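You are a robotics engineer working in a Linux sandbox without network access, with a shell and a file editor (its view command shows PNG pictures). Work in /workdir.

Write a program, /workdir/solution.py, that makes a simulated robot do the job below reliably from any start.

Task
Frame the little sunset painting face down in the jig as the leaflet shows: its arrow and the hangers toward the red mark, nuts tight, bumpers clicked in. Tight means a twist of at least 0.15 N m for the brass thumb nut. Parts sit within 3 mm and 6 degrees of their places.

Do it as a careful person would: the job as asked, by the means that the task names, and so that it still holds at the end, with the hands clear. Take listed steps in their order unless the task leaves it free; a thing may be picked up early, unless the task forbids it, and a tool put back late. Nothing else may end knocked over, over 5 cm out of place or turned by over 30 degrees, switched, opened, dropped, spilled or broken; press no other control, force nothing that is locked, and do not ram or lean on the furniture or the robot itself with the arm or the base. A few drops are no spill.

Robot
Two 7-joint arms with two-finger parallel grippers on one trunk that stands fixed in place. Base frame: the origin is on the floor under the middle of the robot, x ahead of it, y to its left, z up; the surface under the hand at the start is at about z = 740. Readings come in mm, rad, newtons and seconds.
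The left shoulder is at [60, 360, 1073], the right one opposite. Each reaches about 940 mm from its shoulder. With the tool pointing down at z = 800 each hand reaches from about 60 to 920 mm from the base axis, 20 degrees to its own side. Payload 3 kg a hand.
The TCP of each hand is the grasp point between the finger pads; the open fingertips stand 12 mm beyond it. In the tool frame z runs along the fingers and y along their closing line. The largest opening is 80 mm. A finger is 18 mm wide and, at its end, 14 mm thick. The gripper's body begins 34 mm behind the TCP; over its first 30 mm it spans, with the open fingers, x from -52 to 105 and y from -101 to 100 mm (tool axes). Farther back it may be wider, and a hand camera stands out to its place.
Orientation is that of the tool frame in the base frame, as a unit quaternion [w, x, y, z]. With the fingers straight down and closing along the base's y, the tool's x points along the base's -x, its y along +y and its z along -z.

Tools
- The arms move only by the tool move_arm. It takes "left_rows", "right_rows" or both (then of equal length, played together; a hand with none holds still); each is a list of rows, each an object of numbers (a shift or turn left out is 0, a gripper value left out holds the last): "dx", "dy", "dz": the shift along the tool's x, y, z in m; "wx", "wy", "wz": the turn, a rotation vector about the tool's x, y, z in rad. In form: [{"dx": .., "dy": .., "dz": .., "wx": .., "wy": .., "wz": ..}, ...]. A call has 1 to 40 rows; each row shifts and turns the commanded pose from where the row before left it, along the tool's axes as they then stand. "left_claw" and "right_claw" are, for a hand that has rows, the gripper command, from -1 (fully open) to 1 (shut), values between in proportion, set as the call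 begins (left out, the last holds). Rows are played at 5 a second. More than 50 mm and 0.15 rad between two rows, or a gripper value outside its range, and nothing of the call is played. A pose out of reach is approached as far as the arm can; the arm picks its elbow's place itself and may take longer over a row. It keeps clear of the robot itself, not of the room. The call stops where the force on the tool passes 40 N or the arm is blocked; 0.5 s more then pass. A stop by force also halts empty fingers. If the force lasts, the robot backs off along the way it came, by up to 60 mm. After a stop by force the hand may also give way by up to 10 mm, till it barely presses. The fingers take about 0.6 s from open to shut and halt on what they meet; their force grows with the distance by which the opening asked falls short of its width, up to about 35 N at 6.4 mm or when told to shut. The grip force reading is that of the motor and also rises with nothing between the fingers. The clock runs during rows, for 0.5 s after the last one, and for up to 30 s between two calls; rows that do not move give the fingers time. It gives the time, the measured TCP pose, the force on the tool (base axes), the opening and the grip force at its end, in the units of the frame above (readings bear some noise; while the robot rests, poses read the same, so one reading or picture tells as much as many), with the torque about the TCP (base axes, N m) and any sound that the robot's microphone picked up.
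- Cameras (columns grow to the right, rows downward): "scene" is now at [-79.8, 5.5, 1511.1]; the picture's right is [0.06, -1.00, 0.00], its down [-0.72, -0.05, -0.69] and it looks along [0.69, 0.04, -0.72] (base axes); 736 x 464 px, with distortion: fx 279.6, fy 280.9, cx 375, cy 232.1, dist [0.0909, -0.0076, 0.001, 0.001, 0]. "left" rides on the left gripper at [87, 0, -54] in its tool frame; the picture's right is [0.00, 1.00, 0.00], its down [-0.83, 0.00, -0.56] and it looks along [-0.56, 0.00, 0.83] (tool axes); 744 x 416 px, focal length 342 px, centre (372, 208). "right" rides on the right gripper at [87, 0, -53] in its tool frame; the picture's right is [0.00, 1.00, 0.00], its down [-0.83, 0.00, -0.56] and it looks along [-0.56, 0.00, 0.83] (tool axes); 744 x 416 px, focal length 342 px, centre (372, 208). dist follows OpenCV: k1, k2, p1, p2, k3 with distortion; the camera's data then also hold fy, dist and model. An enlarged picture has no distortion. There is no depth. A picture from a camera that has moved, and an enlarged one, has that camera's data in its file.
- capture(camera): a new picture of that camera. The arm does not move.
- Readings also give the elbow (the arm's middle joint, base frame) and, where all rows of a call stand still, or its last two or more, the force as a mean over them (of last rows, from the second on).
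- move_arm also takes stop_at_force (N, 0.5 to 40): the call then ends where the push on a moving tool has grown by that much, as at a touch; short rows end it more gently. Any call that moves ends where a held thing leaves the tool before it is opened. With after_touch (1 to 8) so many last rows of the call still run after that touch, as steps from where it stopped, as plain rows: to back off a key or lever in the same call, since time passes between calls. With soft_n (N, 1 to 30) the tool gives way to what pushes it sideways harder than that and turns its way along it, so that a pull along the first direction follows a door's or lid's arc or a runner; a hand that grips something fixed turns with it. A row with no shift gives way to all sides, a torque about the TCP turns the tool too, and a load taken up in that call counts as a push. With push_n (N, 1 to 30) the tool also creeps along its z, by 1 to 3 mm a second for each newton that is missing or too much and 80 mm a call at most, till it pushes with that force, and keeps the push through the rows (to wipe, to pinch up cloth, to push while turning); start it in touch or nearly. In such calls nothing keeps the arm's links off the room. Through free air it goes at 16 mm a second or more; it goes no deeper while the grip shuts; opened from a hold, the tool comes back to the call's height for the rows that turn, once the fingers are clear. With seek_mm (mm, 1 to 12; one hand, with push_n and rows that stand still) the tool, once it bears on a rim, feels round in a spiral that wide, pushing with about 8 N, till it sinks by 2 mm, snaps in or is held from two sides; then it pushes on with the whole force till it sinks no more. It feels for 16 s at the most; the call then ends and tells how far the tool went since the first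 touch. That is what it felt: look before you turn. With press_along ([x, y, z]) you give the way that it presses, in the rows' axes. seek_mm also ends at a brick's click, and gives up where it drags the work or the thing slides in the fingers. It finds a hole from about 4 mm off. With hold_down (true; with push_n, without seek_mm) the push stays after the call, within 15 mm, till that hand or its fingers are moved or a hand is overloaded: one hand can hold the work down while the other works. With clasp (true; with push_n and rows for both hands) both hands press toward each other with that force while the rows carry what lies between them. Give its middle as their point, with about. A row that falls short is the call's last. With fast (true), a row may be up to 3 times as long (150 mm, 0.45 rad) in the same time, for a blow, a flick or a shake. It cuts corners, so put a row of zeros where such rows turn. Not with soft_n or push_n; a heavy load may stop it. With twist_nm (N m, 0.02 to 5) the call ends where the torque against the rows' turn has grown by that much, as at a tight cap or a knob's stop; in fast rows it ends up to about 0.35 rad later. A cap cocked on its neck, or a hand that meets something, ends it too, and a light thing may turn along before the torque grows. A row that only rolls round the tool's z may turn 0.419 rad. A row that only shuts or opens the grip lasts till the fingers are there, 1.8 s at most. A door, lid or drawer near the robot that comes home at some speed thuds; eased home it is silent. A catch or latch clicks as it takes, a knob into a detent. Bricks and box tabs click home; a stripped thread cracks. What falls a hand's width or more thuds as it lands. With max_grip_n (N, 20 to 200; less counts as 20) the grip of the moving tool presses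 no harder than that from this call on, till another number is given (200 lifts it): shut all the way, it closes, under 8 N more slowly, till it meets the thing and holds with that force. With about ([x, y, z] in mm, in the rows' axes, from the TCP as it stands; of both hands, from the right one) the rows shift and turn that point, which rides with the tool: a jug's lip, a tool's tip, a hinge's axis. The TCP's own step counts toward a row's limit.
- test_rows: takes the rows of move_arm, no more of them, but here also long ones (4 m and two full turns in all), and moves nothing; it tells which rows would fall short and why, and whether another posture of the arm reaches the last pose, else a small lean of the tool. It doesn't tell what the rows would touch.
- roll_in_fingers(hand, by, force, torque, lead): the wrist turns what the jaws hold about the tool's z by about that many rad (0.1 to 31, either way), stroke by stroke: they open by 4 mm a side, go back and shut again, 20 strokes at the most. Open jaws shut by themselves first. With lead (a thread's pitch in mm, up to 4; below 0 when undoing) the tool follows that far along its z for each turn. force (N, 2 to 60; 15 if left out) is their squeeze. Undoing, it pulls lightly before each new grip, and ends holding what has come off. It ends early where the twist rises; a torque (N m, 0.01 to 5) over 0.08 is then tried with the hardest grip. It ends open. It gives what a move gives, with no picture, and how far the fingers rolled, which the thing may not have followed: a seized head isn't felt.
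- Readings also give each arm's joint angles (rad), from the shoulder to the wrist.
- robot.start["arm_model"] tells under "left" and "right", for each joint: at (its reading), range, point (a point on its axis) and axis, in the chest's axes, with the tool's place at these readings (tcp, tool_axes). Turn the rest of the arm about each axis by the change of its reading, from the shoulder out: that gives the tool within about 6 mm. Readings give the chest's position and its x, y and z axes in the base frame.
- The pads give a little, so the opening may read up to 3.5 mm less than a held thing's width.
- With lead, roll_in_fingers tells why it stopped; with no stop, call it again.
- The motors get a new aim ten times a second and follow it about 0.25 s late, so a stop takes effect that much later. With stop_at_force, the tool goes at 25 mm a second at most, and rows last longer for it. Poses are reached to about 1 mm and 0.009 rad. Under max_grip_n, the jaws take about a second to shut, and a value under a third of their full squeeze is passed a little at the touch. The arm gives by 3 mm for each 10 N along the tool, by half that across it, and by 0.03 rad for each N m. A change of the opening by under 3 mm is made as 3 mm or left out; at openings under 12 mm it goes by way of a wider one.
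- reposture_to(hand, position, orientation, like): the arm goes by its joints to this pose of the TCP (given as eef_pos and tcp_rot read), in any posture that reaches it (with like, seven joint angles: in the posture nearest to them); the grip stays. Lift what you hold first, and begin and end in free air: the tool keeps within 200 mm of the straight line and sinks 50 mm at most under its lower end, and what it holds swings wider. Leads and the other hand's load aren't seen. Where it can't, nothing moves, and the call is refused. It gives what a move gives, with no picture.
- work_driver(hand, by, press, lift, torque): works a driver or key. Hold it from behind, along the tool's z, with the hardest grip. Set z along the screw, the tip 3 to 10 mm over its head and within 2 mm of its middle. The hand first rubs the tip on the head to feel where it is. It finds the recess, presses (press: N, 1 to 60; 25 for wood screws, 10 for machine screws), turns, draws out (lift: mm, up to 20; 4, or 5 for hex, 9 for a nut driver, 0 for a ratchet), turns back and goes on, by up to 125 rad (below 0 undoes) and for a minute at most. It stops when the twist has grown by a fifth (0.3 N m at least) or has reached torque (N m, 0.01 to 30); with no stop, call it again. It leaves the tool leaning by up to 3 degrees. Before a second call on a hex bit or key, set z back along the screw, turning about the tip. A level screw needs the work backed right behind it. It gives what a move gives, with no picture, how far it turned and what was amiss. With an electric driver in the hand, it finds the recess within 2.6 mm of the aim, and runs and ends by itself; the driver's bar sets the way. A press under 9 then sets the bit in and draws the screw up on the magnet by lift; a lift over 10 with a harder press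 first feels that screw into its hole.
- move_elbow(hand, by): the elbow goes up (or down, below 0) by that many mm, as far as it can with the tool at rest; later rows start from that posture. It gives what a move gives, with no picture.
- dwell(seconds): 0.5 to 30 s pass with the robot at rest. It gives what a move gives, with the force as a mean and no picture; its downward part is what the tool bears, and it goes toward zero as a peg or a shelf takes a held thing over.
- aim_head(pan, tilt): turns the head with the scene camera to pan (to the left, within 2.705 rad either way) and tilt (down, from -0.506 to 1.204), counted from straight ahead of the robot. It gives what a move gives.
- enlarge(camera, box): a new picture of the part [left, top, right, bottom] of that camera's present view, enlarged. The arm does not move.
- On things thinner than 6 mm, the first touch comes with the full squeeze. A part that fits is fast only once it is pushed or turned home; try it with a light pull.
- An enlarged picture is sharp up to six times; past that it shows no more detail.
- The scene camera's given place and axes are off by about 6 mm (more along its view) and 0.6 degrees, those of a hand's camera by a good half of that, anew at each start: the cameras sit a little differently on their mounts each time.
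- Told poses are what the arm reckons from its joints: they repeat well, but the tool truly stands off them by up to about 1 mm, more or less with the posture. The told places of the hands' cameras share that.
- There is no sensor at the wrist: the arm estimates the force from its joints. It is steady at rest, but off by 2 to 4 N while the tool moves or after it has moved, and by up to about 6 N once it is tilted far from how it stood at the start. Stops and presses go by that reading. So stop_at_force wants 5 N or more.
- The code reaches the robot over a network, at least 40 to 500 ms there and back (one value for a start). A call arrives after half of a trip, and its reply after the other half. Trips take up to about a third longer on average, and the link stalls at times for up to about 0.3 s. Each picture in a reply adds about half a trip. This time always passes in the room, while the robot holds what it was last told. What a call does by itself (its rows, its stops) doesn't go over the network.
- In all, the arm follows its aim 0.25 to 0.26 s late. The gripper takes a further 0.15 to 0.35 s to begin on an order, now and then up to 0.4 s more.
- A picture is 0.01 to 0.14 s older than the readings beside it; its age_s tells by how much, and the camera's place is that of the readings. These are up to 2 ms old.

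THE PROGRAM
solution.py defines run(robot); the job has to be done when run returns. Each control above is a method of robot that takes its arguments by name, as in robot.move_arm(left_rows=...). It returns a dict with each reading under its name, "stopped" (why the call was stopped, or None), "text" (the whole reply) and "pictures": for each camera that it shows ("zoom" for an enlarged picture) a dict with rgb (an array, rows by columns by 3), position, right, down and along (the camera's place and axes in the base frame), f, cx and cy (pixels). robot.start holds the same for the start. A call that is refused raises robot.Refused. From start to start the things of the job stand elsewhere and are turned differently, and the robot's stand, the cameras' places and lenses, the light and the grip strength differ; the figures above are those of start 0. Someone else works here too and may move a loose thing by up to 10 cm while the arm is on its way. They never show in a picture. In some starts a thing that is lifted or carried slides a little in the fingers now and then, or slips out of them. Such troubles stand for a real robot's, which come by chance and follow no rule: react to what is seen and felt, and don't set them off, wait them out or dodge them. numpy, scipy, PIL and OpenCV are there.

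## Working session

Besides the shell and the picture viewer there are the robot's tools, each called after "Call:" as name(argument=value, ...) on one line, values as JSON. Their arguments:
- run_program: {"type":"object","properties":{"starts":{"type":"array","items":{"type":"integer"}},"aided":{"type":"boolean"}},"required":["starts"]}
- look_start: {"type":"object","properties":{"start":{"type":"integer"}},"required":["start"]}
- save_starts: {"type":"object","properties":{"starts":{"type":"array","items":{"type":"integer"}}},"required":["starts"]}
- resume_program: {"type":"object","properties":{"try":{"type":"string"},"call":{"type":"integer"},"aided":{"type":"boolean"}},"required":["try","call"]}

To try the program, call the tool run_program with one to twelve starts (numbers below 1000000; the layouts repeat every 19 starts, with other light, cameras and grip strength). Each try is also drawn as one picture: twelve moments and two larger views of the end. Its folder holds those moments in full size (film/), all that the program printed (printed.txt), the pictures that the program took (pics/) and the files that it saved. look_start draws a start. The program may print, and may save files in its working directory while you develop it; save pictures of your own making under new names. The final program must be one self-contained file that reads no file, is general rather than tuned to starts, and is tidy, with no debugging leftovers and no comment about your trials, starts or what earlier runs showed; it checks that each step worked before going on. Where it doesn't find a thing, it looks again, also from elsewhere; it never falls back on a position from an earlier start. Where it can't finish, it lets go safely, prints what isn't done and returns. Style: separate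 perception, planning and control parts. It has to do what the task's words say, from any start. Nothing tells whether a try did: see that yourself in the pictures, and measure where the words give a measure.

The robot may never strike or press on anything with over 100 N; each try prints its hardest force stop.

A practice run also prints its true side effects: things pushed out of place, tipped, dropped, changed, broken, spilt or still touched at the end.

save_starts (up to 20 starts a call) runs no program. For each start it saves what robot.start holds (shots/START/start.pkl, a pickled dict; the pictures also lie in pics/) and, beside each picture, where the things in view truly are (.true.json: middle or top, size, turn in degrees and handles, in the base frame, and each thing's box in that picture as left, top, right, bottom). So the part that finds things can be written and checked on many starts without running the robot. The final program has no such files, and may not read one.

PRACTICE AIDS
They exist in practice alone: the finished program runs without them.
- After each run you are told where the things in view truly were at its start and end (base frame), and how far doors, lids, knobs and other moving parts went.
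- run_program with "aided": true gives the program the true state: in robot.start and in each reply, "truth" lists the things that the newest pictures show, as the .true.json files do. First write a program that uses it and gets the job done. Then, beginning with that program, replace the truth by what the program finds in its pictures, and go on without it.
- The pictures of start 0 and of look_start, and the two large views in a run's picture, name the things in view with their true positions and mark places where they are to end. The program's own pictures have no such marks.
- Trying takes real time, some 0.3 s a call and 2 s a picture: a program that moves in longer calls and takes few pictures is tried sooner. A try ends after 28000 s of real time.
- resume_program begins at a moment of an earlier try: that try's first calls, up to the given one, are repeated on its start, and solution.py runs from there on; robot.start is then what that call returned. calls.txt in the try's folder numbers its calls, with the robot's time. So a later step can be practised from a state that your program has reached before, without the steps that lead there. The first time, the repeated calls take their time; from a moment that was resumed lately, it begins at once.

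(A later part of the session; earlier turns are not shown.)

```bash
cd /workdir; cat src/d_fit.py
```

```text
# =============================================================================
# Perception: pictures, and fitting shapes to the edges in them.
# =============================================================================

class View:
    """One picture without distortion, with the pose of its camera."""

    def __init__(self, picture, mount, opening):
        self.rgb = picture["rgb"].astype(np.float32)
        self.image = cv2.GaussianBlur(self.rgb, (0, 0), 0.7)
        self.size = np.array(self.rgb.shape[1::-1])
        self.focal = picture["f"]
        self.centre = np.array([picture["cx"], picture["cy"]]) - 0.5
        left, _, right = np.linalg.svd(np.column_stack([picture["right"], picture["down"], picture["along"]]))
        self.told = from_axes(*(left @ right).T, picture["position"])
        self.mount = mount
        self.opening = opening  # of the fingers, which hide a part of the picture

    @property
    def pose(self):
        return self.told @ self.mount.correction

    @property
    def tool(self):
        return self.told @ self.mount.tool

    @property
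    def screens(self):
        return [] if self.opening is None else [Body(finger_shape(round(self.opening), 1.0), self.tool)]

    @property
    def eye(self):
        return self.pose[:3, 3]

    def project(self, points):
        local = carry(inverse(self.pose), points)
        return self.focal * local[..., :2] / np.maximum(local[..., 2:], 1.0) + self.centre

    def rays(self, pixels):
        flat = (np.asarray(pixels, float) - self.centre) / self.focal
        return np.concatenate([flat, np.ones_like(flat[..., :1])], axis=-1) @ self.pose[:3, :3].T

    def onto(self, pixels, height):
        """Where pixels meet a level plane."""
        rays = self.rays(pixels)
        return self.eye + rays * ((height - self.eye[2]) / np.minimum(rays[..., 2:], -1e-3))

    def scale(self, points):
        """Pixels per mm at points."""
        return self.focal / np.maximum((points - self.eye) @ self.pose[:3, 2], 1.0)

    def shows(self, points, margin=3, screens=()):
        """Which points are in the picture and not behind something."""
        pixels = self.project(points)
        shown = np.all((pixels > margin) & (pixels < self.size - 1 - margin), axis=1)
        shown &= (points - self.eye) @ self.pose[:3, 2] > 20
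        for body in (*self.screens, *screens):
            if shown.any():
                shown[shown] = ~body.hides(points[shown], self.eye)
        return shown

    def white(self):
        """The colour of the bright grey things in the picture."""
        pixels = self.image[::4, ::4].reshape(-1, 3)
        grey = pixels[pixels.min(1) > 0.72 * pixels.max(1)]
        if len(grey) < 50:
            return np.full(3, 220.0)
        return np.median(grey[grey.min(1) >= np.percentile(grey.min(1), 80)], axis=0)

    @property
    def balanced(self):
        return self.image / self.white.astype(np.float32)

    def tints(self, points):
        """The colours at points, as shares of white."""
        return self.colours(self.project(points)) / self.white

    def colours(self, pixels):
        pixels = np.asarray(pixels, np.float32)
        if pixels.size == 0:
            return np.zeros(pixels.shape[:-1] + (3,), np.float32)
        grid = pixels.reshape(len(pixels), -1, 2)
        found = cv2.remap(self.image, grid, None, cv2.INTER_LINEAR, borderMode=cv2.BORDER_REPLICATE)
        return found.reshape(pixels.shape[:-1] + (3,))


class Mount:
    """Where a camera and the tool that carries it truly are, seen from the camera's told pose."""

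    def __init__(self):
        self.correction = np.eye(4)
        self.tool = inverse(CAMERA)


class Trace:
    """The edges of a body as one view should show them."""

    def __init__(self, view, body, screens=()):
        self.view, self.body = view, body
        chosen, local, outline = body.shape.visible(carry(inverse(body.pose), view.eye))
        shown = view.shows(carry(body.pose, local), screens=screens)
        self.chosen, self.local, self.outline = chosen[shown], local[shown], outline[shown]
        self.points = carry(body.pose, self.local)
        self.pixels = view.project(self.points)
        ahead = view.project(self.points + 0.1 * body.shape.tangents[self.chosen] @ body.pose[:3, :3].T)
        self.scale = view.scale(self.points)
        seen_length = np.linalg.norm(ahead - self.pixels, axis=1) / (0.1 * self.scale)
        self.along = unit(ahead - self.pixels)
        self.across = self.along[:, ::-1] * (-1, 1)
        self.weights = body.shape.weights[self.chosen] * np.minimum(1.0, seen_length)

    def search(self, reach_mm):
        """For each sample, the offset in pixels of the likeliest edge, and its contrast."""
        if not len(self.pixels):
            return np.zeros(0), np.zeros(0)
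        reach = np.clip(reach_mm * self.scale, 1.5, 45)
        steps = np.arange(-math.ceil(reach.max()) - 2, math.ceil(reach.max()) + 3)
        lines = self.pixels[:, None] + steps[None, :, None] * self.across[:, None]
        width = np.clip(0.4 * self.body.shape.spacing * self.scale, 1.0, 5.0)[:, None] * self.along
        profile = sum(self.view.colours(lines + k * width[:, None]) for k in (-1, -0.5, 0, 0.5, 1)) / 5
        slope = np.linalg.norm(profile[:, 2:] - profile[:, :-2], axis=2)
        contrast = slope / (profile[:, 1:-1].mean(2) + 25)
        before, here, after = slope[:, :-2], slope[:, 1:-1], slope[:, 2:]
        offsets = steps[2:-2] + 0.5 * (before - after) / np.minimum(before - 2 * here + after, -1e-6)
        peaks = (here >= before) & (here > after) & (np.abs(offsets) <= reach[:, None])
        merit = np.where(peaks, np.sqrt(contrast[:, 1:-1]), 0)
        merit *= np.exp(-0.5 * np.minimum((offsets / reach[:, None]) ** 2, 4) * 1.5)
        best = (np.arange(len(merit)), merit.argmax(1))
        found = merit[best] > 0
        return np.where(found, offsets[best], 0), np.where(found, contrast[:, 1:-1][best], 0)

    def pull(self):
        """How each sample's pixel moves across its edge when its point moves in the base frame."""
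        pose = self.view.pose
        flat = (self.pixels - self.view.centre) / self.view.focal
        local = np.c_[self.across, -np.sum(self.across * flat, axis=1)] * self.scale[:, None]
        return local @ pose[:3, :3].T

    def body_slopes(self):
        pull = self.pull() @ self.body.pose[:3, :3]
        return np.c_[pull, np.cross(self.local, pull)]

    def camera_slopes(self):
        pose = self.view.pose
        pull = self.pull() @ pose[:3, :3]
        return -np.c_[pull, np.cross(carry(inverse(pose), self.points), pull)]

    def trust(self, offsets, contrast, reach_mm):
        """The weight of each found edge in a fit, in 1 / pixels squared."""
        spread = np.maximum(0.45 * reach_mm * self.scale, 0.6)
        firm = np.clip((contrast - 0.02) / 0.12, 0, 1)
        return self.weights * firm / (1 + (offsets / spread) ** 2) / (0.5 + (0.15 * self.scale) ** 2)

    def agreement(self):
        """The length of the edges that show where they should, and of those that should show,
        each spread over the directions across them."""
        offsets, contrast = self.search(0.9)
        near = np.exp(-0.5 * (offsets / np.hypot(0.3 * self.scale, 0.5)) ** 2)
        lengths = self.weights * self.body.shape.spacing * np.where(self.outline, 1.0, 0.6)
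        across = unit(self.pull()[:, :2])
        shown = lengths * near * np.clip((contrast - 0.025) / 0.06, 0, 1)
        return [(across.T * weights) @ across for weights in (shown, lengths)]


@dataclass
class Prior:
    """What is known of a pose beforehand: its spread along and about some axes, in mm and degrees."""
    pose: np.ndarray
    along: tuple = (30, 30, 30)
    about: tuple = (30, 30, 30)
    axes: np.ndarray = field(default_factory=lambda: np.eye(3))

    def terms(self, body):
        """The normal equations that pull a step of the body toward the prior."""
        rotation, middle = body.pose[:3, :3], body.shape.middle
        error = np.r_[body.middle - carry(self.pose, middle),
                      Rotation.from_matrix(rotation @ self.pose[:3, :3].T).as_rotvec()]
        slopes = np.kron(np.eye(2), rotation)
        slopes[:3, 3:] = rotation @ np.cross(np.eye(3), middle).T
        whiten = np.kron(np.eye(2), self.axes.T) / np.r_[self.along, np.radians(self.about)][:, None]
        slopes = whiten @ slopes
        return slopes.T @ slopes, -slopes.T @ whiten @ error


def lying(pose, height=0.3):
    """The prior of a thing that lies on a level surface."""
    return Prior(pose, (50, 50, height), (0.02, 0.02, 60))


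@dataclass
class Match:
    """A body fitted to views. support is the share of its edges that show, evidence their length in mm."""
    body: Body
    support: float
    evidence: float
    balance: float
    supports: np.ndarray
    slacks: np.ndarray

    @property
    def merit(self):
        return self.evidence * self.support ** 2


def fit(body, views, reaches, prior=None, screens=(), play=0.3, mounts=(), slacks=None):
    """Moves a copy of body, and the given mounts, till its edges lie on those in the views.
    Each view has a slack of about play mm, as the arm is not quite where it tells."""
    body, prior = Body(body.shape, body.pose), prior or Prior(body.pose)
    first = 6 + 6 * len(mounts)
    slacks = np.zeros((len(views), 3)) if slacks is None else np.array(slacks)

    def traces():
        return [Trace(view, Body(body.shape, shift(*slack) @ body.pose), screens) for view, slack in zip(views, slacks)]

    for reach in reaches:
        normal = np.diag(np.r_[np.zeros(6), np.tile([1 / 25] * 3 + [1e4] * 3, len(mounts)),
                               np.full(slacks.size, 1 / play ** 2)])
        right = -np.diag(normal) * np.concatenate(
            [np.zeros(6), *(step_of(mount.correction) for mount in mounts), slacks.ravel()])
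        normal[:6, :6], right[:6] = prior.terms(body)
        for k, trace in enumerate(traces()):
            offsets, contrast = trace.search(reach)
            slopes = np.zeros((len(offsets), len(right)))
            slopes[:, :6] = trace.body_slopes()
            slopes[:, first + 3 * k:first + 3 * k + 3] = trace.pull()
            if trace.view.mount in mounts:
                slopes[:, 6 + 6 * mounts.index(trace.view.mount):][:, :6] = trace.camera_slopes()
            weighted = slopes.T * trace.trust(offsets, contrast, reach)
            normal += weighted @ slopes
            right += weighted @ offsets
        step = np.linalg.solve(normal, right)
        body.pose = body.pose @ nudge(step[:6])
        for k, mount in enumerate(mounts):
            mount.correction = mount.correction @ nudge(step[6 + 6 * k:12 + 6 * k])
        slacks += step[first:].reshape(-1, 3)
    tallies = np.array([trace.agreement() for trace in traces()]) + 1e-6 * np.eye(2) * [[[[0]], [[1]]]]
    shown, expected = np.trace(tallies, axis1=2, axis2=3).T
    shares = np.linalg.eigvals(np.linalg.solve(*tallies.sum(0)[::-1])).real
    return Match(body, shown.sum() / expected.sum(), shown.sum(), shares.min() / max(shares.max(), 1e-6),
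                 shown / expected, slacks)


class EdgeField:
    """How strongly a square of a view shows an edge in each of eight directions."""

    def __init__(self, view, point, radius, density):
        scale = view.scale(point)
        self.zoom = min(1.0, density / scale)
        self.half = math.ceil(radius * scale * self.zoom) + 2
        self.centre = view.project(point)
        size = 2 * self.half + 1
        source = cv2.GaussianBlur(view.rgb, (0, 0), 0.7 / self.zoom) if self.zoom < 0.9 else view.image
        warp = np.c_[np.eye(2) * self.zoom, self.half - self.zoom * self.centre]
        patch = cv2.warpAffine(source, warp, (size, size), borderMode=cv2.BORDER_REPLICATE)
        dx, dy = (cv2.Sobel(patch, cv2.CV_32F, *order, scale=0.25) for order in ((1, 0), (0, 1)))
        xx, xy, yy = (np.sum(a * b, axis=2) for a, b in ((dx, dx), (dx, dy), (dy, dy)))
        slopes = np.array([np.sqrt(np.maximum(c * c * xx + 2 * c * s * xy + s * s * yy, 0))
                           for c, s in circle(1, sides=16)[:8].tolist()]) / (patch.mean(2) + 25)
        strength = np.clip((slopes - 1.5 * np.roll(slopes, 4, axis=0) - 0.01) / 0.12, 0, 1) ** 0.7
        self.strength = np.array([cv2.GaussianBlur(layer, (0, 0), 0.6) for layer in strength]).ravel()
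        self.size = size

    def scores(self, trace, shifts):
        """The mean strength under a trace for each shift of it, in pixels of this field."""
        keep = slice(None, None, 1 + len(trace.pixels) // 160)
        x, y = np.round((trace.pixels[keep] - self.centre) * self.zoom + self.half).astype(int).T
        layer = np.round(np.arctan2(*trace.across[keep].T[::-1]) * 8 / np.pi).astype(int) % 8
        places = ((layer * self.size + y) * self.size + x)[:, None] + shifts @ (1, self.size)
        weights = trace.weights[keep] * np.where(trace.outline[keep], 1.0, 0.6)
        return weights @ self.strength.take(places, mode="clip") / (weights.sum() + 3)


def slid(view, bodies, reach, screens=(), density=2.0):
    """Slides each body level, by up to reach mm, to where its edges show best. Returns pairs of score and body."""
    point = np.mean([body.middle for body in bodies], axis=0)
    radius = max(1.15 * body.shape.radius + np.linalg.norm(body.middle - point) for body in bodies)
    edges = EdgeField(view, point, radius + reach, density)
    span = math.ceil(reach * view.scale(point) * edges.zoom)
    shifts = np.argwhere(np.hypot(*np.mgrid[-span:span + 1, -span:span + 1]) <= span) - span
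    found = []
    for body in bodies:
        trace = Trace(view, body, screens)
        scores = edges.scores(trace, shifts)
        middle = body.middle
        offset = view.onto(view.project(middle) + shifts[scores.argmax()] / edges.zoom, middle[2]) - middle
        found.append((scores.max(), Body(body.shape, shift(*offset) @ body.pose)))
    return found


def best_first(pairs):
    return sorted(pairs, key=lambda pair: -pair[0])


def hunt(view, bodies, reach, screens=(), density=2.0):
    return best_first(slid(view, bodies, reach, screens, density))
```

```bash
cd /workdir; cat src/e_detect.py
```

```text
# =============================================================================
# Perception: finding things.
# =============================================================================

def blobs(mask, least):
    """The pixels of each patch of a mask that has at least so many."""
    count, labels, stats, _ = cv2.connectedComponentsWithStats(mask.astype(np.uint8))
    return [np.argwhere(labels == k)[:, ::-1] for k in range(1, count) if stats[k, cv2.CC_STAT_AREA] >= least]


def opened(mask, size):
    return cv2.morphologyEx(mask.astype(np.uint8), cv2.MORPH_OPEN, np.ones((size, size), np.uint8))


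def footprint(view, pixels, height):
    """The smallest rectangle round pixels on a level plane: its pose, x along its short side, and its sides."""
    (x, y), sides, angle = cv2.minAreaRect(view.onto(pixels, height)[:, :2].astype(np.float32))
    return shift(x, y, height) @ turn(Z, angle + 90 * (sides[0] > sides[1])), sorted(sides)


def find_jig(view, height):
    """The jig, found by its green felt."""
    red, green, blue = view.balanced.transpose(2, 0, 1)
    matches = []
    for pixels in blobs(opened((green > 1.02 * red) & (green > 1.05 * blue) & (green < 0.75), 5), 3000):
        pose, sides = footprint(view, pixels, height)
        if 130 < sides[0] < 230 and 170 < sides[1] < 290:
            for guess in (pose, pose @ turn(Z, 180)):
                match = fit(Body(JIG, guess), [view], (14, 10, 8, 6, 4, 3, 2, 1.5), lying(guess, 10))
                mark = view.tints(carry(match.body.pose, [(106, 0, 0)]))[0]
                if match.support > 0.3 and mark[0] > 2 * mark[1]:
                    matches.append(match)
    return max(matches, key=lambda match: match.support).body if matches else None


def calibrate(jig, views):
    """Fits the jig and the mounts of the cameras to views from many sides."""
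    views = [view for view in views if len(Trace(view, jig).chosen) > 250]
    mounts = list({view.mount: None for view in views})
    for reach, depths in ((14, (-12, -8, -4, 0, 4, 8, 12)), (6, (-3, 0, 3))):
        slacks = []
        for view in views:
            sight = unit(jig.middle - view.eye)
            best = hunt(view, [Body(JIG, shift(*depth * sight) @ jig.pose) for depth in depths], reach)[0][1]
            slacks.append(best.middle - jig.middle)
        match = fit(jig, views, (3, 2, 2, 1.5, 1, 1), lying(jig.pose, 10), mounts=mounts, slacks=slacks)
        jig = match.body
    return match


def calibrate_fingers(view):
    """Finds where the fingers truly are in a view of them."""
    bare = copy.copy(view)
    bare.opening = None
    fingers = Body(finger_shape(round(view.opening)), view.tool)
    match = fit(fingers, [bare], (2, 1.5, 1, 0.7, 0.5, 0.4), Prior(view.tool, (2, 2, 2), (0.02,) * 3), play=0.01)
    if match.support > 0.5:
        view.mount.tool = inverse(view.told) @ placed(view.tool, match.body.pose[:3, 3])


def locate(view, views, guesses, reach, screens=(), tries=2):
    """The best fit of a large thing that lies within reach of one of the guesses."""
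    found = hunt(view, guesses, reach, screens, density=min(1.0, 30 / reach))[:tries]
    coarse = (reach / 12,) if reach > 40 else ()
    views = [other for other in views if len(Trace(other, found[0][1], screens).chosen) > 30] or [view]
    matches = [fit(body, views, coarse + (4, 3, 2, 1.5, 1), lying(body.pose, 1), screens) for _, body in found]
    return max(matches, key=lambda match: match.evidence * match.support)


def clear_of(view, bodies):
    """The mask of the pixels that none of the bodies, nor a finger, covers."""
    mask = np.ones(view.rgb.shape[:2], np.uint8)
    for body in (*view.screens, *bodies):
        for solid in body.shape.solids:
            corners = carry(body.pose, solid.corners)
            if np.all((corners - view.eye) @ view.pose[:3, 2] > 5):
                cv2.fillConvexPoly(mask, cv2.convexHull(np.round(view.project(corners)).astype(np.int32)), 0)
    return mask > 0


def patches(views, test, height, short, long, covered=()):
    """The footprints of the patches whose colour passes a test and whose sides lie in the given ranges."""
    for view in views:
        mask = test(*view.balanced.transpose(2, 0, 1)) & clear_of(view, covered)
        for pixels in blobs(opened(mask, 5), 800):
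            pose, sides = footprint(view, pixels, height)
            if short[0] < sides[0] < short[1] and long[0] < sides[1] < long[1]:
                yield view, pose, sides


def find_bars(views, table, screens):
    """The fits of the dark bars that stand on the table, the best first."""
    def dark(red, green, blue):
        return (red + green + blue < 1.6) & (green < 1.03 * red) & (blue > 0.6 * red)

    bars = []
    for view, widest in [(view, widest) for widest in (70, 130) for view in views]:
        hiding = [*screens, *(bar.body for bar in bars)]
        for _, pose, sides in patches([view], dark, table + 10, (18, widest), (90, 330), hiding):
            guesses = [set_down(shape, pose @ turn(Z, 90 + flip + yaw), (*pose[:2, 3], table))
                       for shape in (HANGER_BAR, SHORT_BAR) for flip in (0, 180) for yaw in np.arange(-9, 10, 1.5)]
            match = locate(view, views, guesses, max(sides[0] / 2, abs(230 - sides[1]) / 2) + 8, hiding, tries=4)
            match = named_bar(match, views, hiding) if match.support > 0.35 else match
            if match.support > 0.45 and not any(match.body.overlaps(body) for body in hiding):
                bars.append(match)
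    return sorted(bars, key=lambda match: -match.support)


def named_bar(match, views, screens):
    """Tells the bars apart: the short ones by their ends, the long ones by the brass of the hangers."""
    other = HANGER_BAR if match.body.shape is SHORT_BAR else SHORT_BAR
    poses = [match.body.pose @ shift(side * np.ptp(FRAME_HALF)) for side in (-1, 1)]
    match = max([match] + [fit(Body(other, pose), views, (3, 2, 1.5, 1), lying(pose, 1), screens) for pose in poses],
                key=lambda each: each.support)
    if match.body.shape is not SHORT_BAR:
        hangers = np.vstack([ring(circle(5, x, STUD_INSET, 8), BAR_HEIGHT + 2) for x in (-60, 60)])
        points = carry(match.body.pose, hangers)
        tints = np.vstack([view.tints(points[view.shows(points)]) for view in views])
        brass = np.sum(tints[:, 2] < 0.6 * tints[:, 1]) > 0.4 * len(tints)
        match.body.shape = HANGER_BAR if brass else DRILLED_BAR
    return match


def find_painting(views, table):
    """The painting face up on its rack. Its sky is pink and its sea blue."""
    def vivid(red, green, blue):
        colours = np.stack([red, green, blue])
        paint = (blue > 1.15 * green) | (blue > 1.4 * red) | (red > 2 * green)
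        paint &= colours.max(0) > 1.25 * colours.min(0)
        return cv2.morphologyEx(paint.astype(np.uint8), cv2.MORPH_CLOSE, np.ones((9, 9), np.uint8)) > 0

    foot = table + RACK.high[2]
    for view, pose, _ in patches(views, vivid, foot + PAINTING_THICKNESS, (95, 165), (150, 220)):
        guesses = [set_down(PAINTING, pose @ turn(Z, yaw) @ turn(X, 180), (*pose[:2, 3], foot)) for yaw in range(-8, 9)]
        match = locate(view, views, guesses, 25)
        if match.support > 0.4:
            points = carry(match.body.pose, [(x, y, 0) for x in (-40, -30, 30, 40) for y in range(-75, 76, 15)])
            tints = view.tints(points)
            warmth = tints[:, 0] / tints.sum(1)
            sea, sky = (np.median(half) for half in np.split(warmth, 2))
            return Body(PAINTING, match.body.pose @ turn(Z, 180 * (sea > sky)))
    return None


def find_board(views, table, screens):
    """The wooden board on which some of the parts lie."""
    def wooden(red, green, blue):
        return (red > 1.15 * green) & (green > 1.25 * blue)

    for view, pose, _ in patches(views, wooden, table + 8, (120, 200), (200, 300), screens):
        guesses = [set_down(BOARD, pose @ turn(Z, flip + yaw), (*pose[:2, 3], table))
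                   for flip in (0, 180) for yaw in range(-8, 9)]
        match = locate(view, views, guesses, 30, screens)
        if match.support > 0.4:
            return match.body
    return None


def find_leaflet(view, jig):
    """The leaflet, which leans back behind the jig."""
    guesses = [Body(LEAFLET, jig.pose @ shift(260, 0, -JIG_THICKNESS) @ turn(Z, yaw) @ turn(Y, -60))
               for yaw in range(-24, 25, 3)]
    for reach in (170, 30):
        guess = hunt(view, guesses, reach, density=0.45 if reach > 100 else 1.0)[0][1]
        guesses = [Body(LEAFLET, placed(turn(Z, yaw) @ guess.pose, guess.pose[:3, 3])) for yaw in range(-5, 6)]
    return locate(view, [view], guesses, 15).body


def find_easel_kit(views, jig):
    """The things of the next work place, which begins to the left of the bars."""
    guesses = [Body(EASEL_KIT, jig.pose @ shift(x, y, -JIG_THICKNESS) @ turn(Z, yaw))
               for x in range(-120, 121, 20) for y in range(560, 721, 20) for yaw in (-2, 0, 2)]
    views = sorted(views, key=lambda view: -view.eye[1])[:2]
    match = max((locate(view, views, guesses, 15) for view in views), key=lambda match: match.merit)
    return match.body if match.support > 0.3 else None


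def ground_under(points, bodies, table):
    """The height of the nearest surface under each point."""
    points = np.asarray(points, float)
    ground = np.full(points.shape[:-1], table)
    for body in bodies:
        for solid in body.shape.solids:
            if np.linalg.norm((points - carry(body.pose, solid.middle))[..., :2], axis=-1).min() < solid.radius:
                planes = solid.planes @ inverse(body.pose)
                rise = np.where(np.abs(planes[:, 2]) < 1e-6, 1e-6, planes[:, 2])
                heights = -(points[..., :2] @ planes[:, :2].T + planes[:, 3]) / rise
                top, bottom = heights[..., rise > 0].min(-1), heights[..., rise < 0].max(-1)
                ground = np.where((bottom < top) & (bottom < points[..., 2]), np.maximum(ground, top), ground)
    return ground[()]


def rested(body, bodies, table):
    """A body as it comes to rest over the same spot, tipping where the ground is uneven."""
    middle, attitude, step = body.middle, placed(body.pose, (0, 0, 0)), 6.0
    spokes = body.shape.feelers - body.shape.middle
    while step > 0.5:
        attitudes = np.array([attitude] + [turn(axis, step) @ attitude for axis in ring(circle(1, sides=8), 0)])
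        points = middle + spokes @ attitudes[:, :3, :3].transpose(0, 2, 1)
        lifts = np.max(ground_under(points + 6 * Z, bodies, table) - points[..., 2], axis=1)
        best = lifts.argmin() if lifts.min() < lifts[0] - 0.01 else 0
        attitude, step = attitudes[best], step if best else step / 3
    return Body(body.shape, placed(attitude, middle + lifts[0] * Z) @ shift(*-body.shape.middle))


def screening(bodies):
    """Those of the bodies that stand high enough to hide a part."""
    return [body for body in bodies if body.shape not in (JIG, BOARD, LEAFLET)]


def odd_spots(view, known, table):
    """The places on the ground where a view shows edges of several directions that no known body accounts for."""
    scale = view.scale(view.onto(view.size / 2, table))
    dx, dy = (cv2.Sobel(view.image, cv2.CV_32F, *order, scale=0.25) for order in ((1, 0), (0, 1)))
    xx, xy, yy = (np.sum(a * b, axis=2) for a, b in ((dx, dx), (dx, dy), (dy, dy)))
    firm = np.clip((np.sqrt(xx + yy) / (view.image.mean(2) + 25) - 0.04) / 0.08, 0, 1)
    patterned = [body for body in known if body.shape in (*LIES, LEAFLET, EASEL_KIT) or body.pose[2, 2] < 0]
    free = clear_of(view, patterned).astype(np.uint8)
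    for body in known:
        trace = Trace(view, body)
        half = trace.along * (0.6 * body.shape.spacing * trace.scale)[:, None]
        cv2.polylines(free, np.round(np.stack([trace.pixels - half, trace.pixels + half], 1)).astype(np.int32), False, 0)
    weight = firm * cv2.erode(free, np.ones((2 * round(0.8 * scale + 1) + 1,) * 2, np.uint8)) / (xx + yy + 1e-6)
    xx, xy, yy = (cv2.GaussianBlur(weight * term, (0, 0), 6 * scale) for term in (xx, xy, yy))
    oddness = scale * ((xx + yy) / 2 - np.hypot((xx - yy) / 2, xy))
    spots = []
    for y, x in np.argwhere((oddness == ndimage.maximum_filter(oddness, round(12 * scale))) & (oddness > 0.11)):
        ray = view.onto(np.tile((x, y), (45, 1)), table + np.arange(52.0, 7, -1)[:, None])
        ground = ground_under(ray, known, table)
        first = np.argmax(ground >= ray[:, 2] - 8.01)
        spots.append((oddness[y, x], np.r_[ray[first, :2], ground[first]]))
    return spots


def colour_class(tints):
    """Which kinds of part could have each of these colours."""
    red, green, blue = tints.T
    yellow = (blue < 0.62 * green) & (green > 0.68 * red) & (green < 1.08 * red)
    glare = (tints.min(1) > 0.7) & (blue < 1.02 * green)
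    return {PEG: yellow, NUT: yellow | glare & (green > 1.0),
            CLIP: (tints.min(1) > 0.78 * tints.max(1)) & (green > 0.5),
            BUMPER: (blue > 0.45 * green) & (blue < 0.9 * green) & (green > 0.58 * red) & (green < 0.92 * red)}


def colour_support(body, views, screens=()):
    """The share of a body's inner points that show in its own colour."""
    inner = body.inner
    tints = np.vstack([view.tints(inner[view.shows(inner, screens=screens)]) for view in views])
    return np.mean(colour_class(tints)[body.shape]) if len(tints) else 0.0


def propped(views, body, ground, table, screens):
    """The score and body that suit the views best when a part is let lean on the edges near it."""
    for yaws, radii in (((-14, -7, 0, 7, 14), (3, 6)), ((-3, 0, 3), (1.5,))):
        middle = body.middle
        offsets = np.vstack([np.zeros(3)] + [ring(circle(radius, sides=6), 0) for radius in radii])
        bodies = [rested(Body(body.shape, shift(*middle + offset) @ turn(Z, yaw) @ shift(*-middle) @ body.pose),
                         ground, table) for yaw in yaws for offset in offsets]
        scores = np.mean([[score for score, _ in slid(view, bodies, 1.5, screens)] for view in views[:3]], axis=0)
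        body = bodies[scores.argmax()]
    return scores.max(), body


def recognise(views, spot, shapes, known, table, reach):
    """The best fit of a small part near a spot on the ground, or None. views[0] is searched."""
    screens = screening(known)
    ground = [body for body in known if body.shape not in LIES and body.gap(spot[None], 50) < 50]

    def fitted(found):
        for _, body in best_first(found)[:3]:
            match = fit(body, views, (3, 2.5, 2, 1.5, 1, 1), Prior(body.pose, (5, 5, 2), (8, 8, 15)), screens)
            match.support *= min(1.0, colour_support(match.body, views, screens) / 0.6)
            match.support *= min(1.0, match.evidence / (3.5 * body.shape.radius))
            yield match

    matches = []
    for shape in shapes:
        found = []
        for tip, headings in LIES[shape]:
            guesses = [set_down(shape, turn(Z, yaw) @ tip, spot) for yaw in headings]
            ranked = hunt(views[0], guesses, reach, screens, density=1.6)
            found += ranked[:1] + [pair for pair in ranked if angle_apart(pair[1].pose, ranked[0][1].pose) > 90][:1]
        found = [pair for pair in found if pair[0] > 0.2 and colour_support(pair[1], views[:1], screens) > 0.35]
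        flat = list(fitted(found))
        if shape not in ROUND and 0.3 < max((match.support for match in flat), default=0) < 0.75:
            uneven = [body for _, body in best_first(found)[:4]
                      if np.abs(ground_under(body.corners + 6 * Z, ground, table) - spot[2]).max() > 2]
            matches += fitted([propped(views, body, ground, table, screens) for body in uneven])
        matches += flat
    return max(matches, key=lambda match: match.merit, default=None)


def views_of(point, views, screens, most=4):
    """The views that show a place best, one for each camera position."""
    around = point + ring(circle(16, sides=8), 6)
    ranked = []
    for view in views:
        share = np.mean(view.shows(around, screens=screens))
        if share > 0.3:
            ranked.append((share ** 2 * view.scale(point) * unit(view.eye - point)[2], view))
    chosen = []
    for _, view in best_first(ranked):
        if all(np.linalg.norm(view.eye - other.eye) > 20 for other in chosen):
            chosen.append(view)
    return chosen[:most]


def find_small(views, known, table, wanted):
    """The fits of the small parts that the views show beside the known bodies, the best first."""
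    spots = best_first(pair for view in views for pair in odd_spots(view, known, table))
    matches, tried, screens = [], [], screening(known)
    for _, spot in spots:
        if not wanted(spot) or any(np.linalg.norm(spot - other) < 9 for other in tried):
            continue
        tried.append(spot)
        chosen = views_of(spot, views, screens)
        if chosen and not any(match.body.gap(spot[None] + 6 * Z) < 4 for match in matches if match.support > 0.6):
            classes = colour_class(chosen[0].tints(spot + np.vstack([ring(circle(r, sides=12), 8) for r in (3, 6, 9)])))
            match = recognise(chosen, spot, [shape for shape in LIES if classes[shape].mean() > 0.07], known, table, 17)
            if match and match.support > 0.4 and match.balance > 0.45 and not any(map(match.body.overlaps, known)):
                matches.append(match)
    kept = []
    for match in sorted(matches, key=lambda match: -match.merit):
        if not any(match.body.overlaps(other.body) for other in kept):
            kept.append(match)
    return kept


def refit(views, body, known, table, thorough):
    """The fit of a loose thing that should lie about where body does. views[0] is the newest.
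    A thorough search also tries the other ways in which it could lie."""
    view, screens = views[0], screening(known)
    if body.shape in LIES:
        guess = hunt(view, [body], 4, screens)[0][1]
        matches = [fit(guess, views, (2, 1.5, 1, 0.7), Prior(body.pose, (5, 5, 1), (4, 4, 15)), screens, play=0.6)]
        if thorough:
            spot = np.r_[body.middle[:2], ground_under(body.middle, known, table)]
            matches += filter(None, [recognise(views, spot, [body.shape], known, table, 15)])
        match = max(matches, key=lambda match: match.merit)
    else:
        match = locate(view, [view], [body], 12 if thorough else 6, screens)
    flat = laid_flat(match.body, ground_under(match.body.middle, known, table))
    if stance(match.body)[2] < 12 and abs(flat.middle[2] - match.body.middle[2]) < 3:
        settled = fit(flat, [view], (1.5, 1, 0.7, 0.5), lying(flat.pose, 0.02), screens)
        match = settled if settled.support > match.supports[0] - 0.12 else match
    match.support = match.supports[0]
    match.body.pose = alike(match.body, body.pose)
    return match


def sighted(view, body, screens, along=(1.5, 1.5, 0.02), about=(0.02, 0.02, 0.3)):
    """A known body as it shows from the present posture of an arm."""
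    return fit(body, [view], (2.5, 2, 1.5, 1, 0.7, 0.5), Prior(body.pose, along, about), screens, play=0.01)
```

```bash
cd /workdir; cat src/f_kinematics.py src/g_world.py
```

```text
# =============================================================================
# Planning: the postures of an arm.
# =============================================================================

class Chain:
    """The kinematics of one arm, worked out for many postures at once."""

    REST = np.array([0.0, 0.1, 0.0, 2.1, 0.0, 0.9, -0.8])
    STIFFNESS = np.array([0.4, 0.2, 1.0, 0.1, 1.0, 0.2, 0.02])
    STRETCHED = 0.55  # the elbow's angle beyond which the arm is too straight to steer

    def __init__(self, model, chest):
        self.at = np.array(model["at"])
        self.limits = np.array(model["range"])
        self.limits[3, 0] = self.STRETCHED
        self.points = carry(chest, model["point"])
        self.axes = unit(np.array(model["axis"]) @ chest[:3, :3].T)
        self.tool = chest @ from_axes(*model["tool_axes"], model["tcp"])
        self.crossers = np.cross(np.eye(3), self.axes[:, None])

    def forward(self, joints):
        """The tool's poses, and a point and the direction of each joint's axis."""
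        angles = (np.atleast_2d(joints) - self.at)[:, :, None, None]
        turns = np.eye(3) + np.sin(angles) * self.crossers + (1 - np.cos(angles)) * (self.crossers @ self.crossers)
        pose = np.tile(np.eye(4), (len(angles), 1, 1))
        link = pose.copy()
        points, axes = [], []
        for k in range(7):
            points.append(pose[:, :3, :3] @ self.points[k] + pose[:, :3, 3])
            axes.append(pose[:, :3, :3] @ self.axes[k])
            link[:, :3, :3] = turns[:, k]
            link[:, :3, 3] = self.points[k] - turns[:, k] @ self.points[k]
            pose = pose @ link
        return pose @ self.tool, np.stack(points, 1), np.stack(axes, 1)

    def room(self, joints):
        """How far each joint is from its nearer stop, in rad."""
        return np.minimum(joints - self.limits[:, 0], self.limits[:, 1] - joints)

    def strain(self, joints):
        """How awkward postures are."""
        cramped = np.maximum(0.55 - self.room(joints), 0)
        return np.sum(self.STIFFNESS * (joints - self.REST) ** 2 + 12 * cramped ** 2, axis=-1)

    def follow(self, poses, joints, rounds=30, relax=0.25):
        """Postures that reach poses, found from the given ones, and whether they do."""
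        joints = np.array(np.broadcast_to(joints, (len(poses), 7)))
        for k in range(rounds + 1):
            now, points, axes = self.forward(joints)
            twist = Rotation.from_matrix(poses[:, :3, :3] @ now[:, :3, :3].transpose(0, 2, 1)).as_rotvec()
            error = np.c_[(poses[:, :3, 3] - now[:, :3, 3]) / 300, twist]
            if k == rounds:
                return joints, np.abs(error).max(1) < 0.004
            slopes = np.concatenate([np.cross(axes, now[:, None, :3, 3] - points) / 300, axes], axis=2)
            cramped = np.maximum(0.55 - self.room(joints), 0) * np.sign(joints - self.limits.mean(1))
            ease = -relax * np.clip(self.STIFFNESS * (joints - self.REST) + 12 * cramped, -0.5, 0.5)
            ease *= k < rounds - 6
            wanted = error - np.einsum("nij,ni->nj", slopes, ease)
            square = slopes.transpose(0, 2, 1) @ slopes + 1e-3 * np.eye(6)
            step = ease + (slopes @ np.linalg.solve(square, wanted[..., None]))[..., 0]
            step /= np.maximum(1, np.abs(step).max(1, keepdims=True) / 0.5)
            joints = np.clip(joints + step, self.limits[:, 0] + 0.06, self.limits[:, 1] - 0.06)

    def solve(self, poses):
        """The easiest posture for each pose and its strain, which is infinite out of reach."""
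        poses, back = np.unique(np.round(np.reshape(poses, (-1, 4, 4)), 4) + 0.0, axis=0, return_inverse=True)
        seeds = np.tile(self.REST, (2, len(poses), 1))
        seeds[:, :, 6] = [[-2.3], [0.7]]
        joints, reached = self.follow(np.tile(poses, (2, 1, 1)), seeds.reshape(-1, 7))
        strain = np.where(reached, self.strain(joints), np.inf).reshape(2, -1)
        best = (strain.argmin(0)[back.ravel()], back.ravel())
        return joints.reshape(2, -1, 7)[best], strain[best]




# =============================================================================
# Planning: what is where, and where it belongs.
# =============================================================================

# The leaflet's steps. Sides count counter-clockwise from the red mark, and a corner follows its side.
STEPS = [(HANGER_BAR, [("bar", 0)]), (DRILLED_BAR, [("bar", 2)]), (SHORT_BAR, [("bar", 1), ("bar", 3)])] + [
    (shape, [(NAMES[shape], k) for k in range(KIT[shape])]) for shape in (PEG, PAINTING, CLIP, NUT, BUMPER)]
MITRE_EASE = 0.6  # how far each bar is set outward, so that the mitres have some room
PROUD = {PEG: 9.0, NUT: 9.0, BUMPER: 6.0}  # how high these may stand before they are pressed home or tightened


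class Setback(Exception):
    """Something did not go as planned. Things may lie otherwise than thought round the point."""

    def __init__(self, message, point=None):
        super().__init__(message)
        self.point = point


@dataclass(eq=False)
class Part(Body):
    """A loose part with the views that showed it, and how well they did."""
    support: float = 1.0
    views: list = field(default_factory=list)
    failures: int = 0

    @property
    def certain(self):
        return self.support > 0.55


def pocket_between(first, second):
    """A peg's pose in the pocket of two bars, and how far the pocket's halves are apart along and across it."""
    inset = POCKET_INSET / math.sqrt(2)
    a, b = (carry(bar.pose, (sign * (bar.shape.high[0] - inset), inset, BAR_HEIGHT - PEG.high[2]))
            for bar, sign in ((first, 1), (second, -1)))
    pose = shift(*(a + b) / 2) @ turn(Z, heading(first.pose[:3, 0] + second.pose[:3, 0]))
    return pose, ((b - a) @ pose[:3, :3])[:2]


class World:
    """What is known of the table and the things on it."""

    def __init__(self, jig):
        self.jig = jig
        self.fixtures = [jig]        # things that are to stay where they are
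        self.loose = []              # parts that are not built in
        self.built = {}              # parts that are, by their place
        self.fast = set()            # the places whose part is pressed home or tight
        self.top = jig.corners       # points known to lie over the table

    @property
    def table(self):
        return self.jig.pose[2, 3] - JIG_THICKNESS

    def bodies(self, *but):
        every = self.fixtures + list(self.built.values()) + [part for part in self.loose if part.certain]
        return [body for body in every if body not in but]

    def screens(self, *but):
        return screening(self.bodies(*but))

    def missing(self, shape):
        return KIT[shape] - sum(body.shape is shape for body in self.bodies())

    def clearance(self, body, *but, beyond=12.0):
        gaps = [body.clearance(other, beyond) for other in self.bodies(*but)]
        return min(body.corners[:, 2].min() - self.table, beyond, *gaps)

    def admits(self, tool, opening, *but, heights=(0, 10, 25, 50)):
        """Whether the hand can come down to a pose without touching anything."""
        return all(self.clearance(Body(shape, raised(tool, height)), *but, beyond=gap + 1) > gap
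                   for height in heights for shape, gap in ((finger_shape(round(opening)), 0.6), (PALM, 3.0)))

    def step(self):
        """The kind of part that is due and the places that lack one, or None when all are built in."""
        for shape, places in STEPS:
            lacking = [place for place in places if place not in self.built]
            if lacking:
                return shape, lacking
        return None

    def hosts(self, place):
        """The bars that take up the part of a place."""
        kind, k = place
        sides = {"bar": (), "peg": (k, k + 1), "painting": range(4), "bumper": (2,)}.get(kind, (k,))
        return [self.built["bar", side % 4] for side in sides]

    def goal(self, place):
        """The pose of the part that belongs in a place."""
        (kind, k), hosts = place, self.hosts(place)
        if kind == "bar":
            return self.jig.pose @ turn(Z, 90 * k) @ shift(FRAME_HALF[k % 2] + MITRE_EASE) @ turn(Z, 90)
        if kind == "peg":
            return pocket_between(*hosts)[0]
        if kind == "painting":
            along = sum((bar.pose @ turn(Z, -90 * side - 90))[:3, 0] for side, bar in enumerate(hosts))
            pose = placed(turn(Z, heading(along)), self.jig.pose[:3, 3])
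            middles = carry(inverse(pose), [bar.pose[:3, 3] for bar in hosts])
            return pose @ shift(middles[::2, 0].mean(), middles[1::2, 1].mean(), LIP_HEIGHT)
        top = hosts[0].pose @ shift(0, STUD_INSET, BAR_HEIGHT)
        if kind == "bumper":
            return top @ shift((1 - 2 * k) * HOLE_OFFSET, 0, BUMPER.high[2] - HOLE_DEPTH)
        return top @ shift(z=CLIP.high[2] if kind == "nut" else 0) @ turn(Z, 90)

    def sits(self, body, place):
        """Whether a body is in a place, though perhaps not yet all the way down."""
        goal = self.goal(place)
        pose = alike(body, goal)
        x, y, z = (inverse(goal) @ pose)[:3, 3]
        return math.hypot(x, y) < 2.5 and -3 < z < PROUD.get(body.shape, 3) and angle_apart(pose, goal) < 5

    def adopt(self):
        """Counts the loose parts that are due, and sit in their places, as built in."""
        shape, places = self.step() or (None, ())
        for part, place in itertools.product(list(self.loose), places):
            if part.shape is shape and part.certain and place not in self.built and self.sits(part, place):
                self.loose.remove(part)
                self.built[place] = Body(shape, part.pose)

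    def about_jig(self, point):
        """Whether a point is within the work place that has the jig in its middle."""
        return np.all(np.abs(carry(inverse(self.jig.pose), point)[:2] - (10, 30)) < (250, 580))

    def in_jig(self, part):
        """Whether a part lies where the frame is to be built."""
        corners = carry(inverse(self.jig.pose), part.corners)
        return np.any(np.all(np.abs(corners[:, :2]) < FRAME_HALF + 4, axis=1))

    def free_spots(self, part, avoided=()):
        """Places on the table and the board with room for a part: pairs of a point and the room round it."""
        cell, low = 4.0, self.top[:, :2].min(0) - 20
        size = np.ceil((self.top[:, :2].max(0) + 20 - low) / cell).astype(int)
        surfaces = [(self.top, self.table)] + [(body.corners, self.table + 8)
                                               for body in self.fixtures if body.shape is BOARD]
        solids = [carry(body.pose, solid.corners)
                  for body in (*self.bodies(part), *avoided) for solid in body.shape.solids]
        spots = []
        for outline, height in surfaces:
            mask = np.zeros(size[::-1], np.uint8)
            for points, value in [(outline, 1)] + [(each, 0) for each in solids if each[:, 2].max() > height + 3]:
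                cv2.fillConvexPoly(mask, cv2.convexHull(np.round((points[:, :2] - low) / cell).astype(np.int32)), value)
            room = cv2.distanceTransform(mask, cv2.DIST_L2, 5) * cell
            while room.max() > part.shape.radius + 9:
                row, column = np.unravel_index(room.argmax(), room.shape)
                spots.append((np.r_[low + cell * np.array([column, row]), height], float(room.max())))
                cv2.circle(room, (int(column), int(row)), round(45 / cell), 0, -1)
        return spots
```

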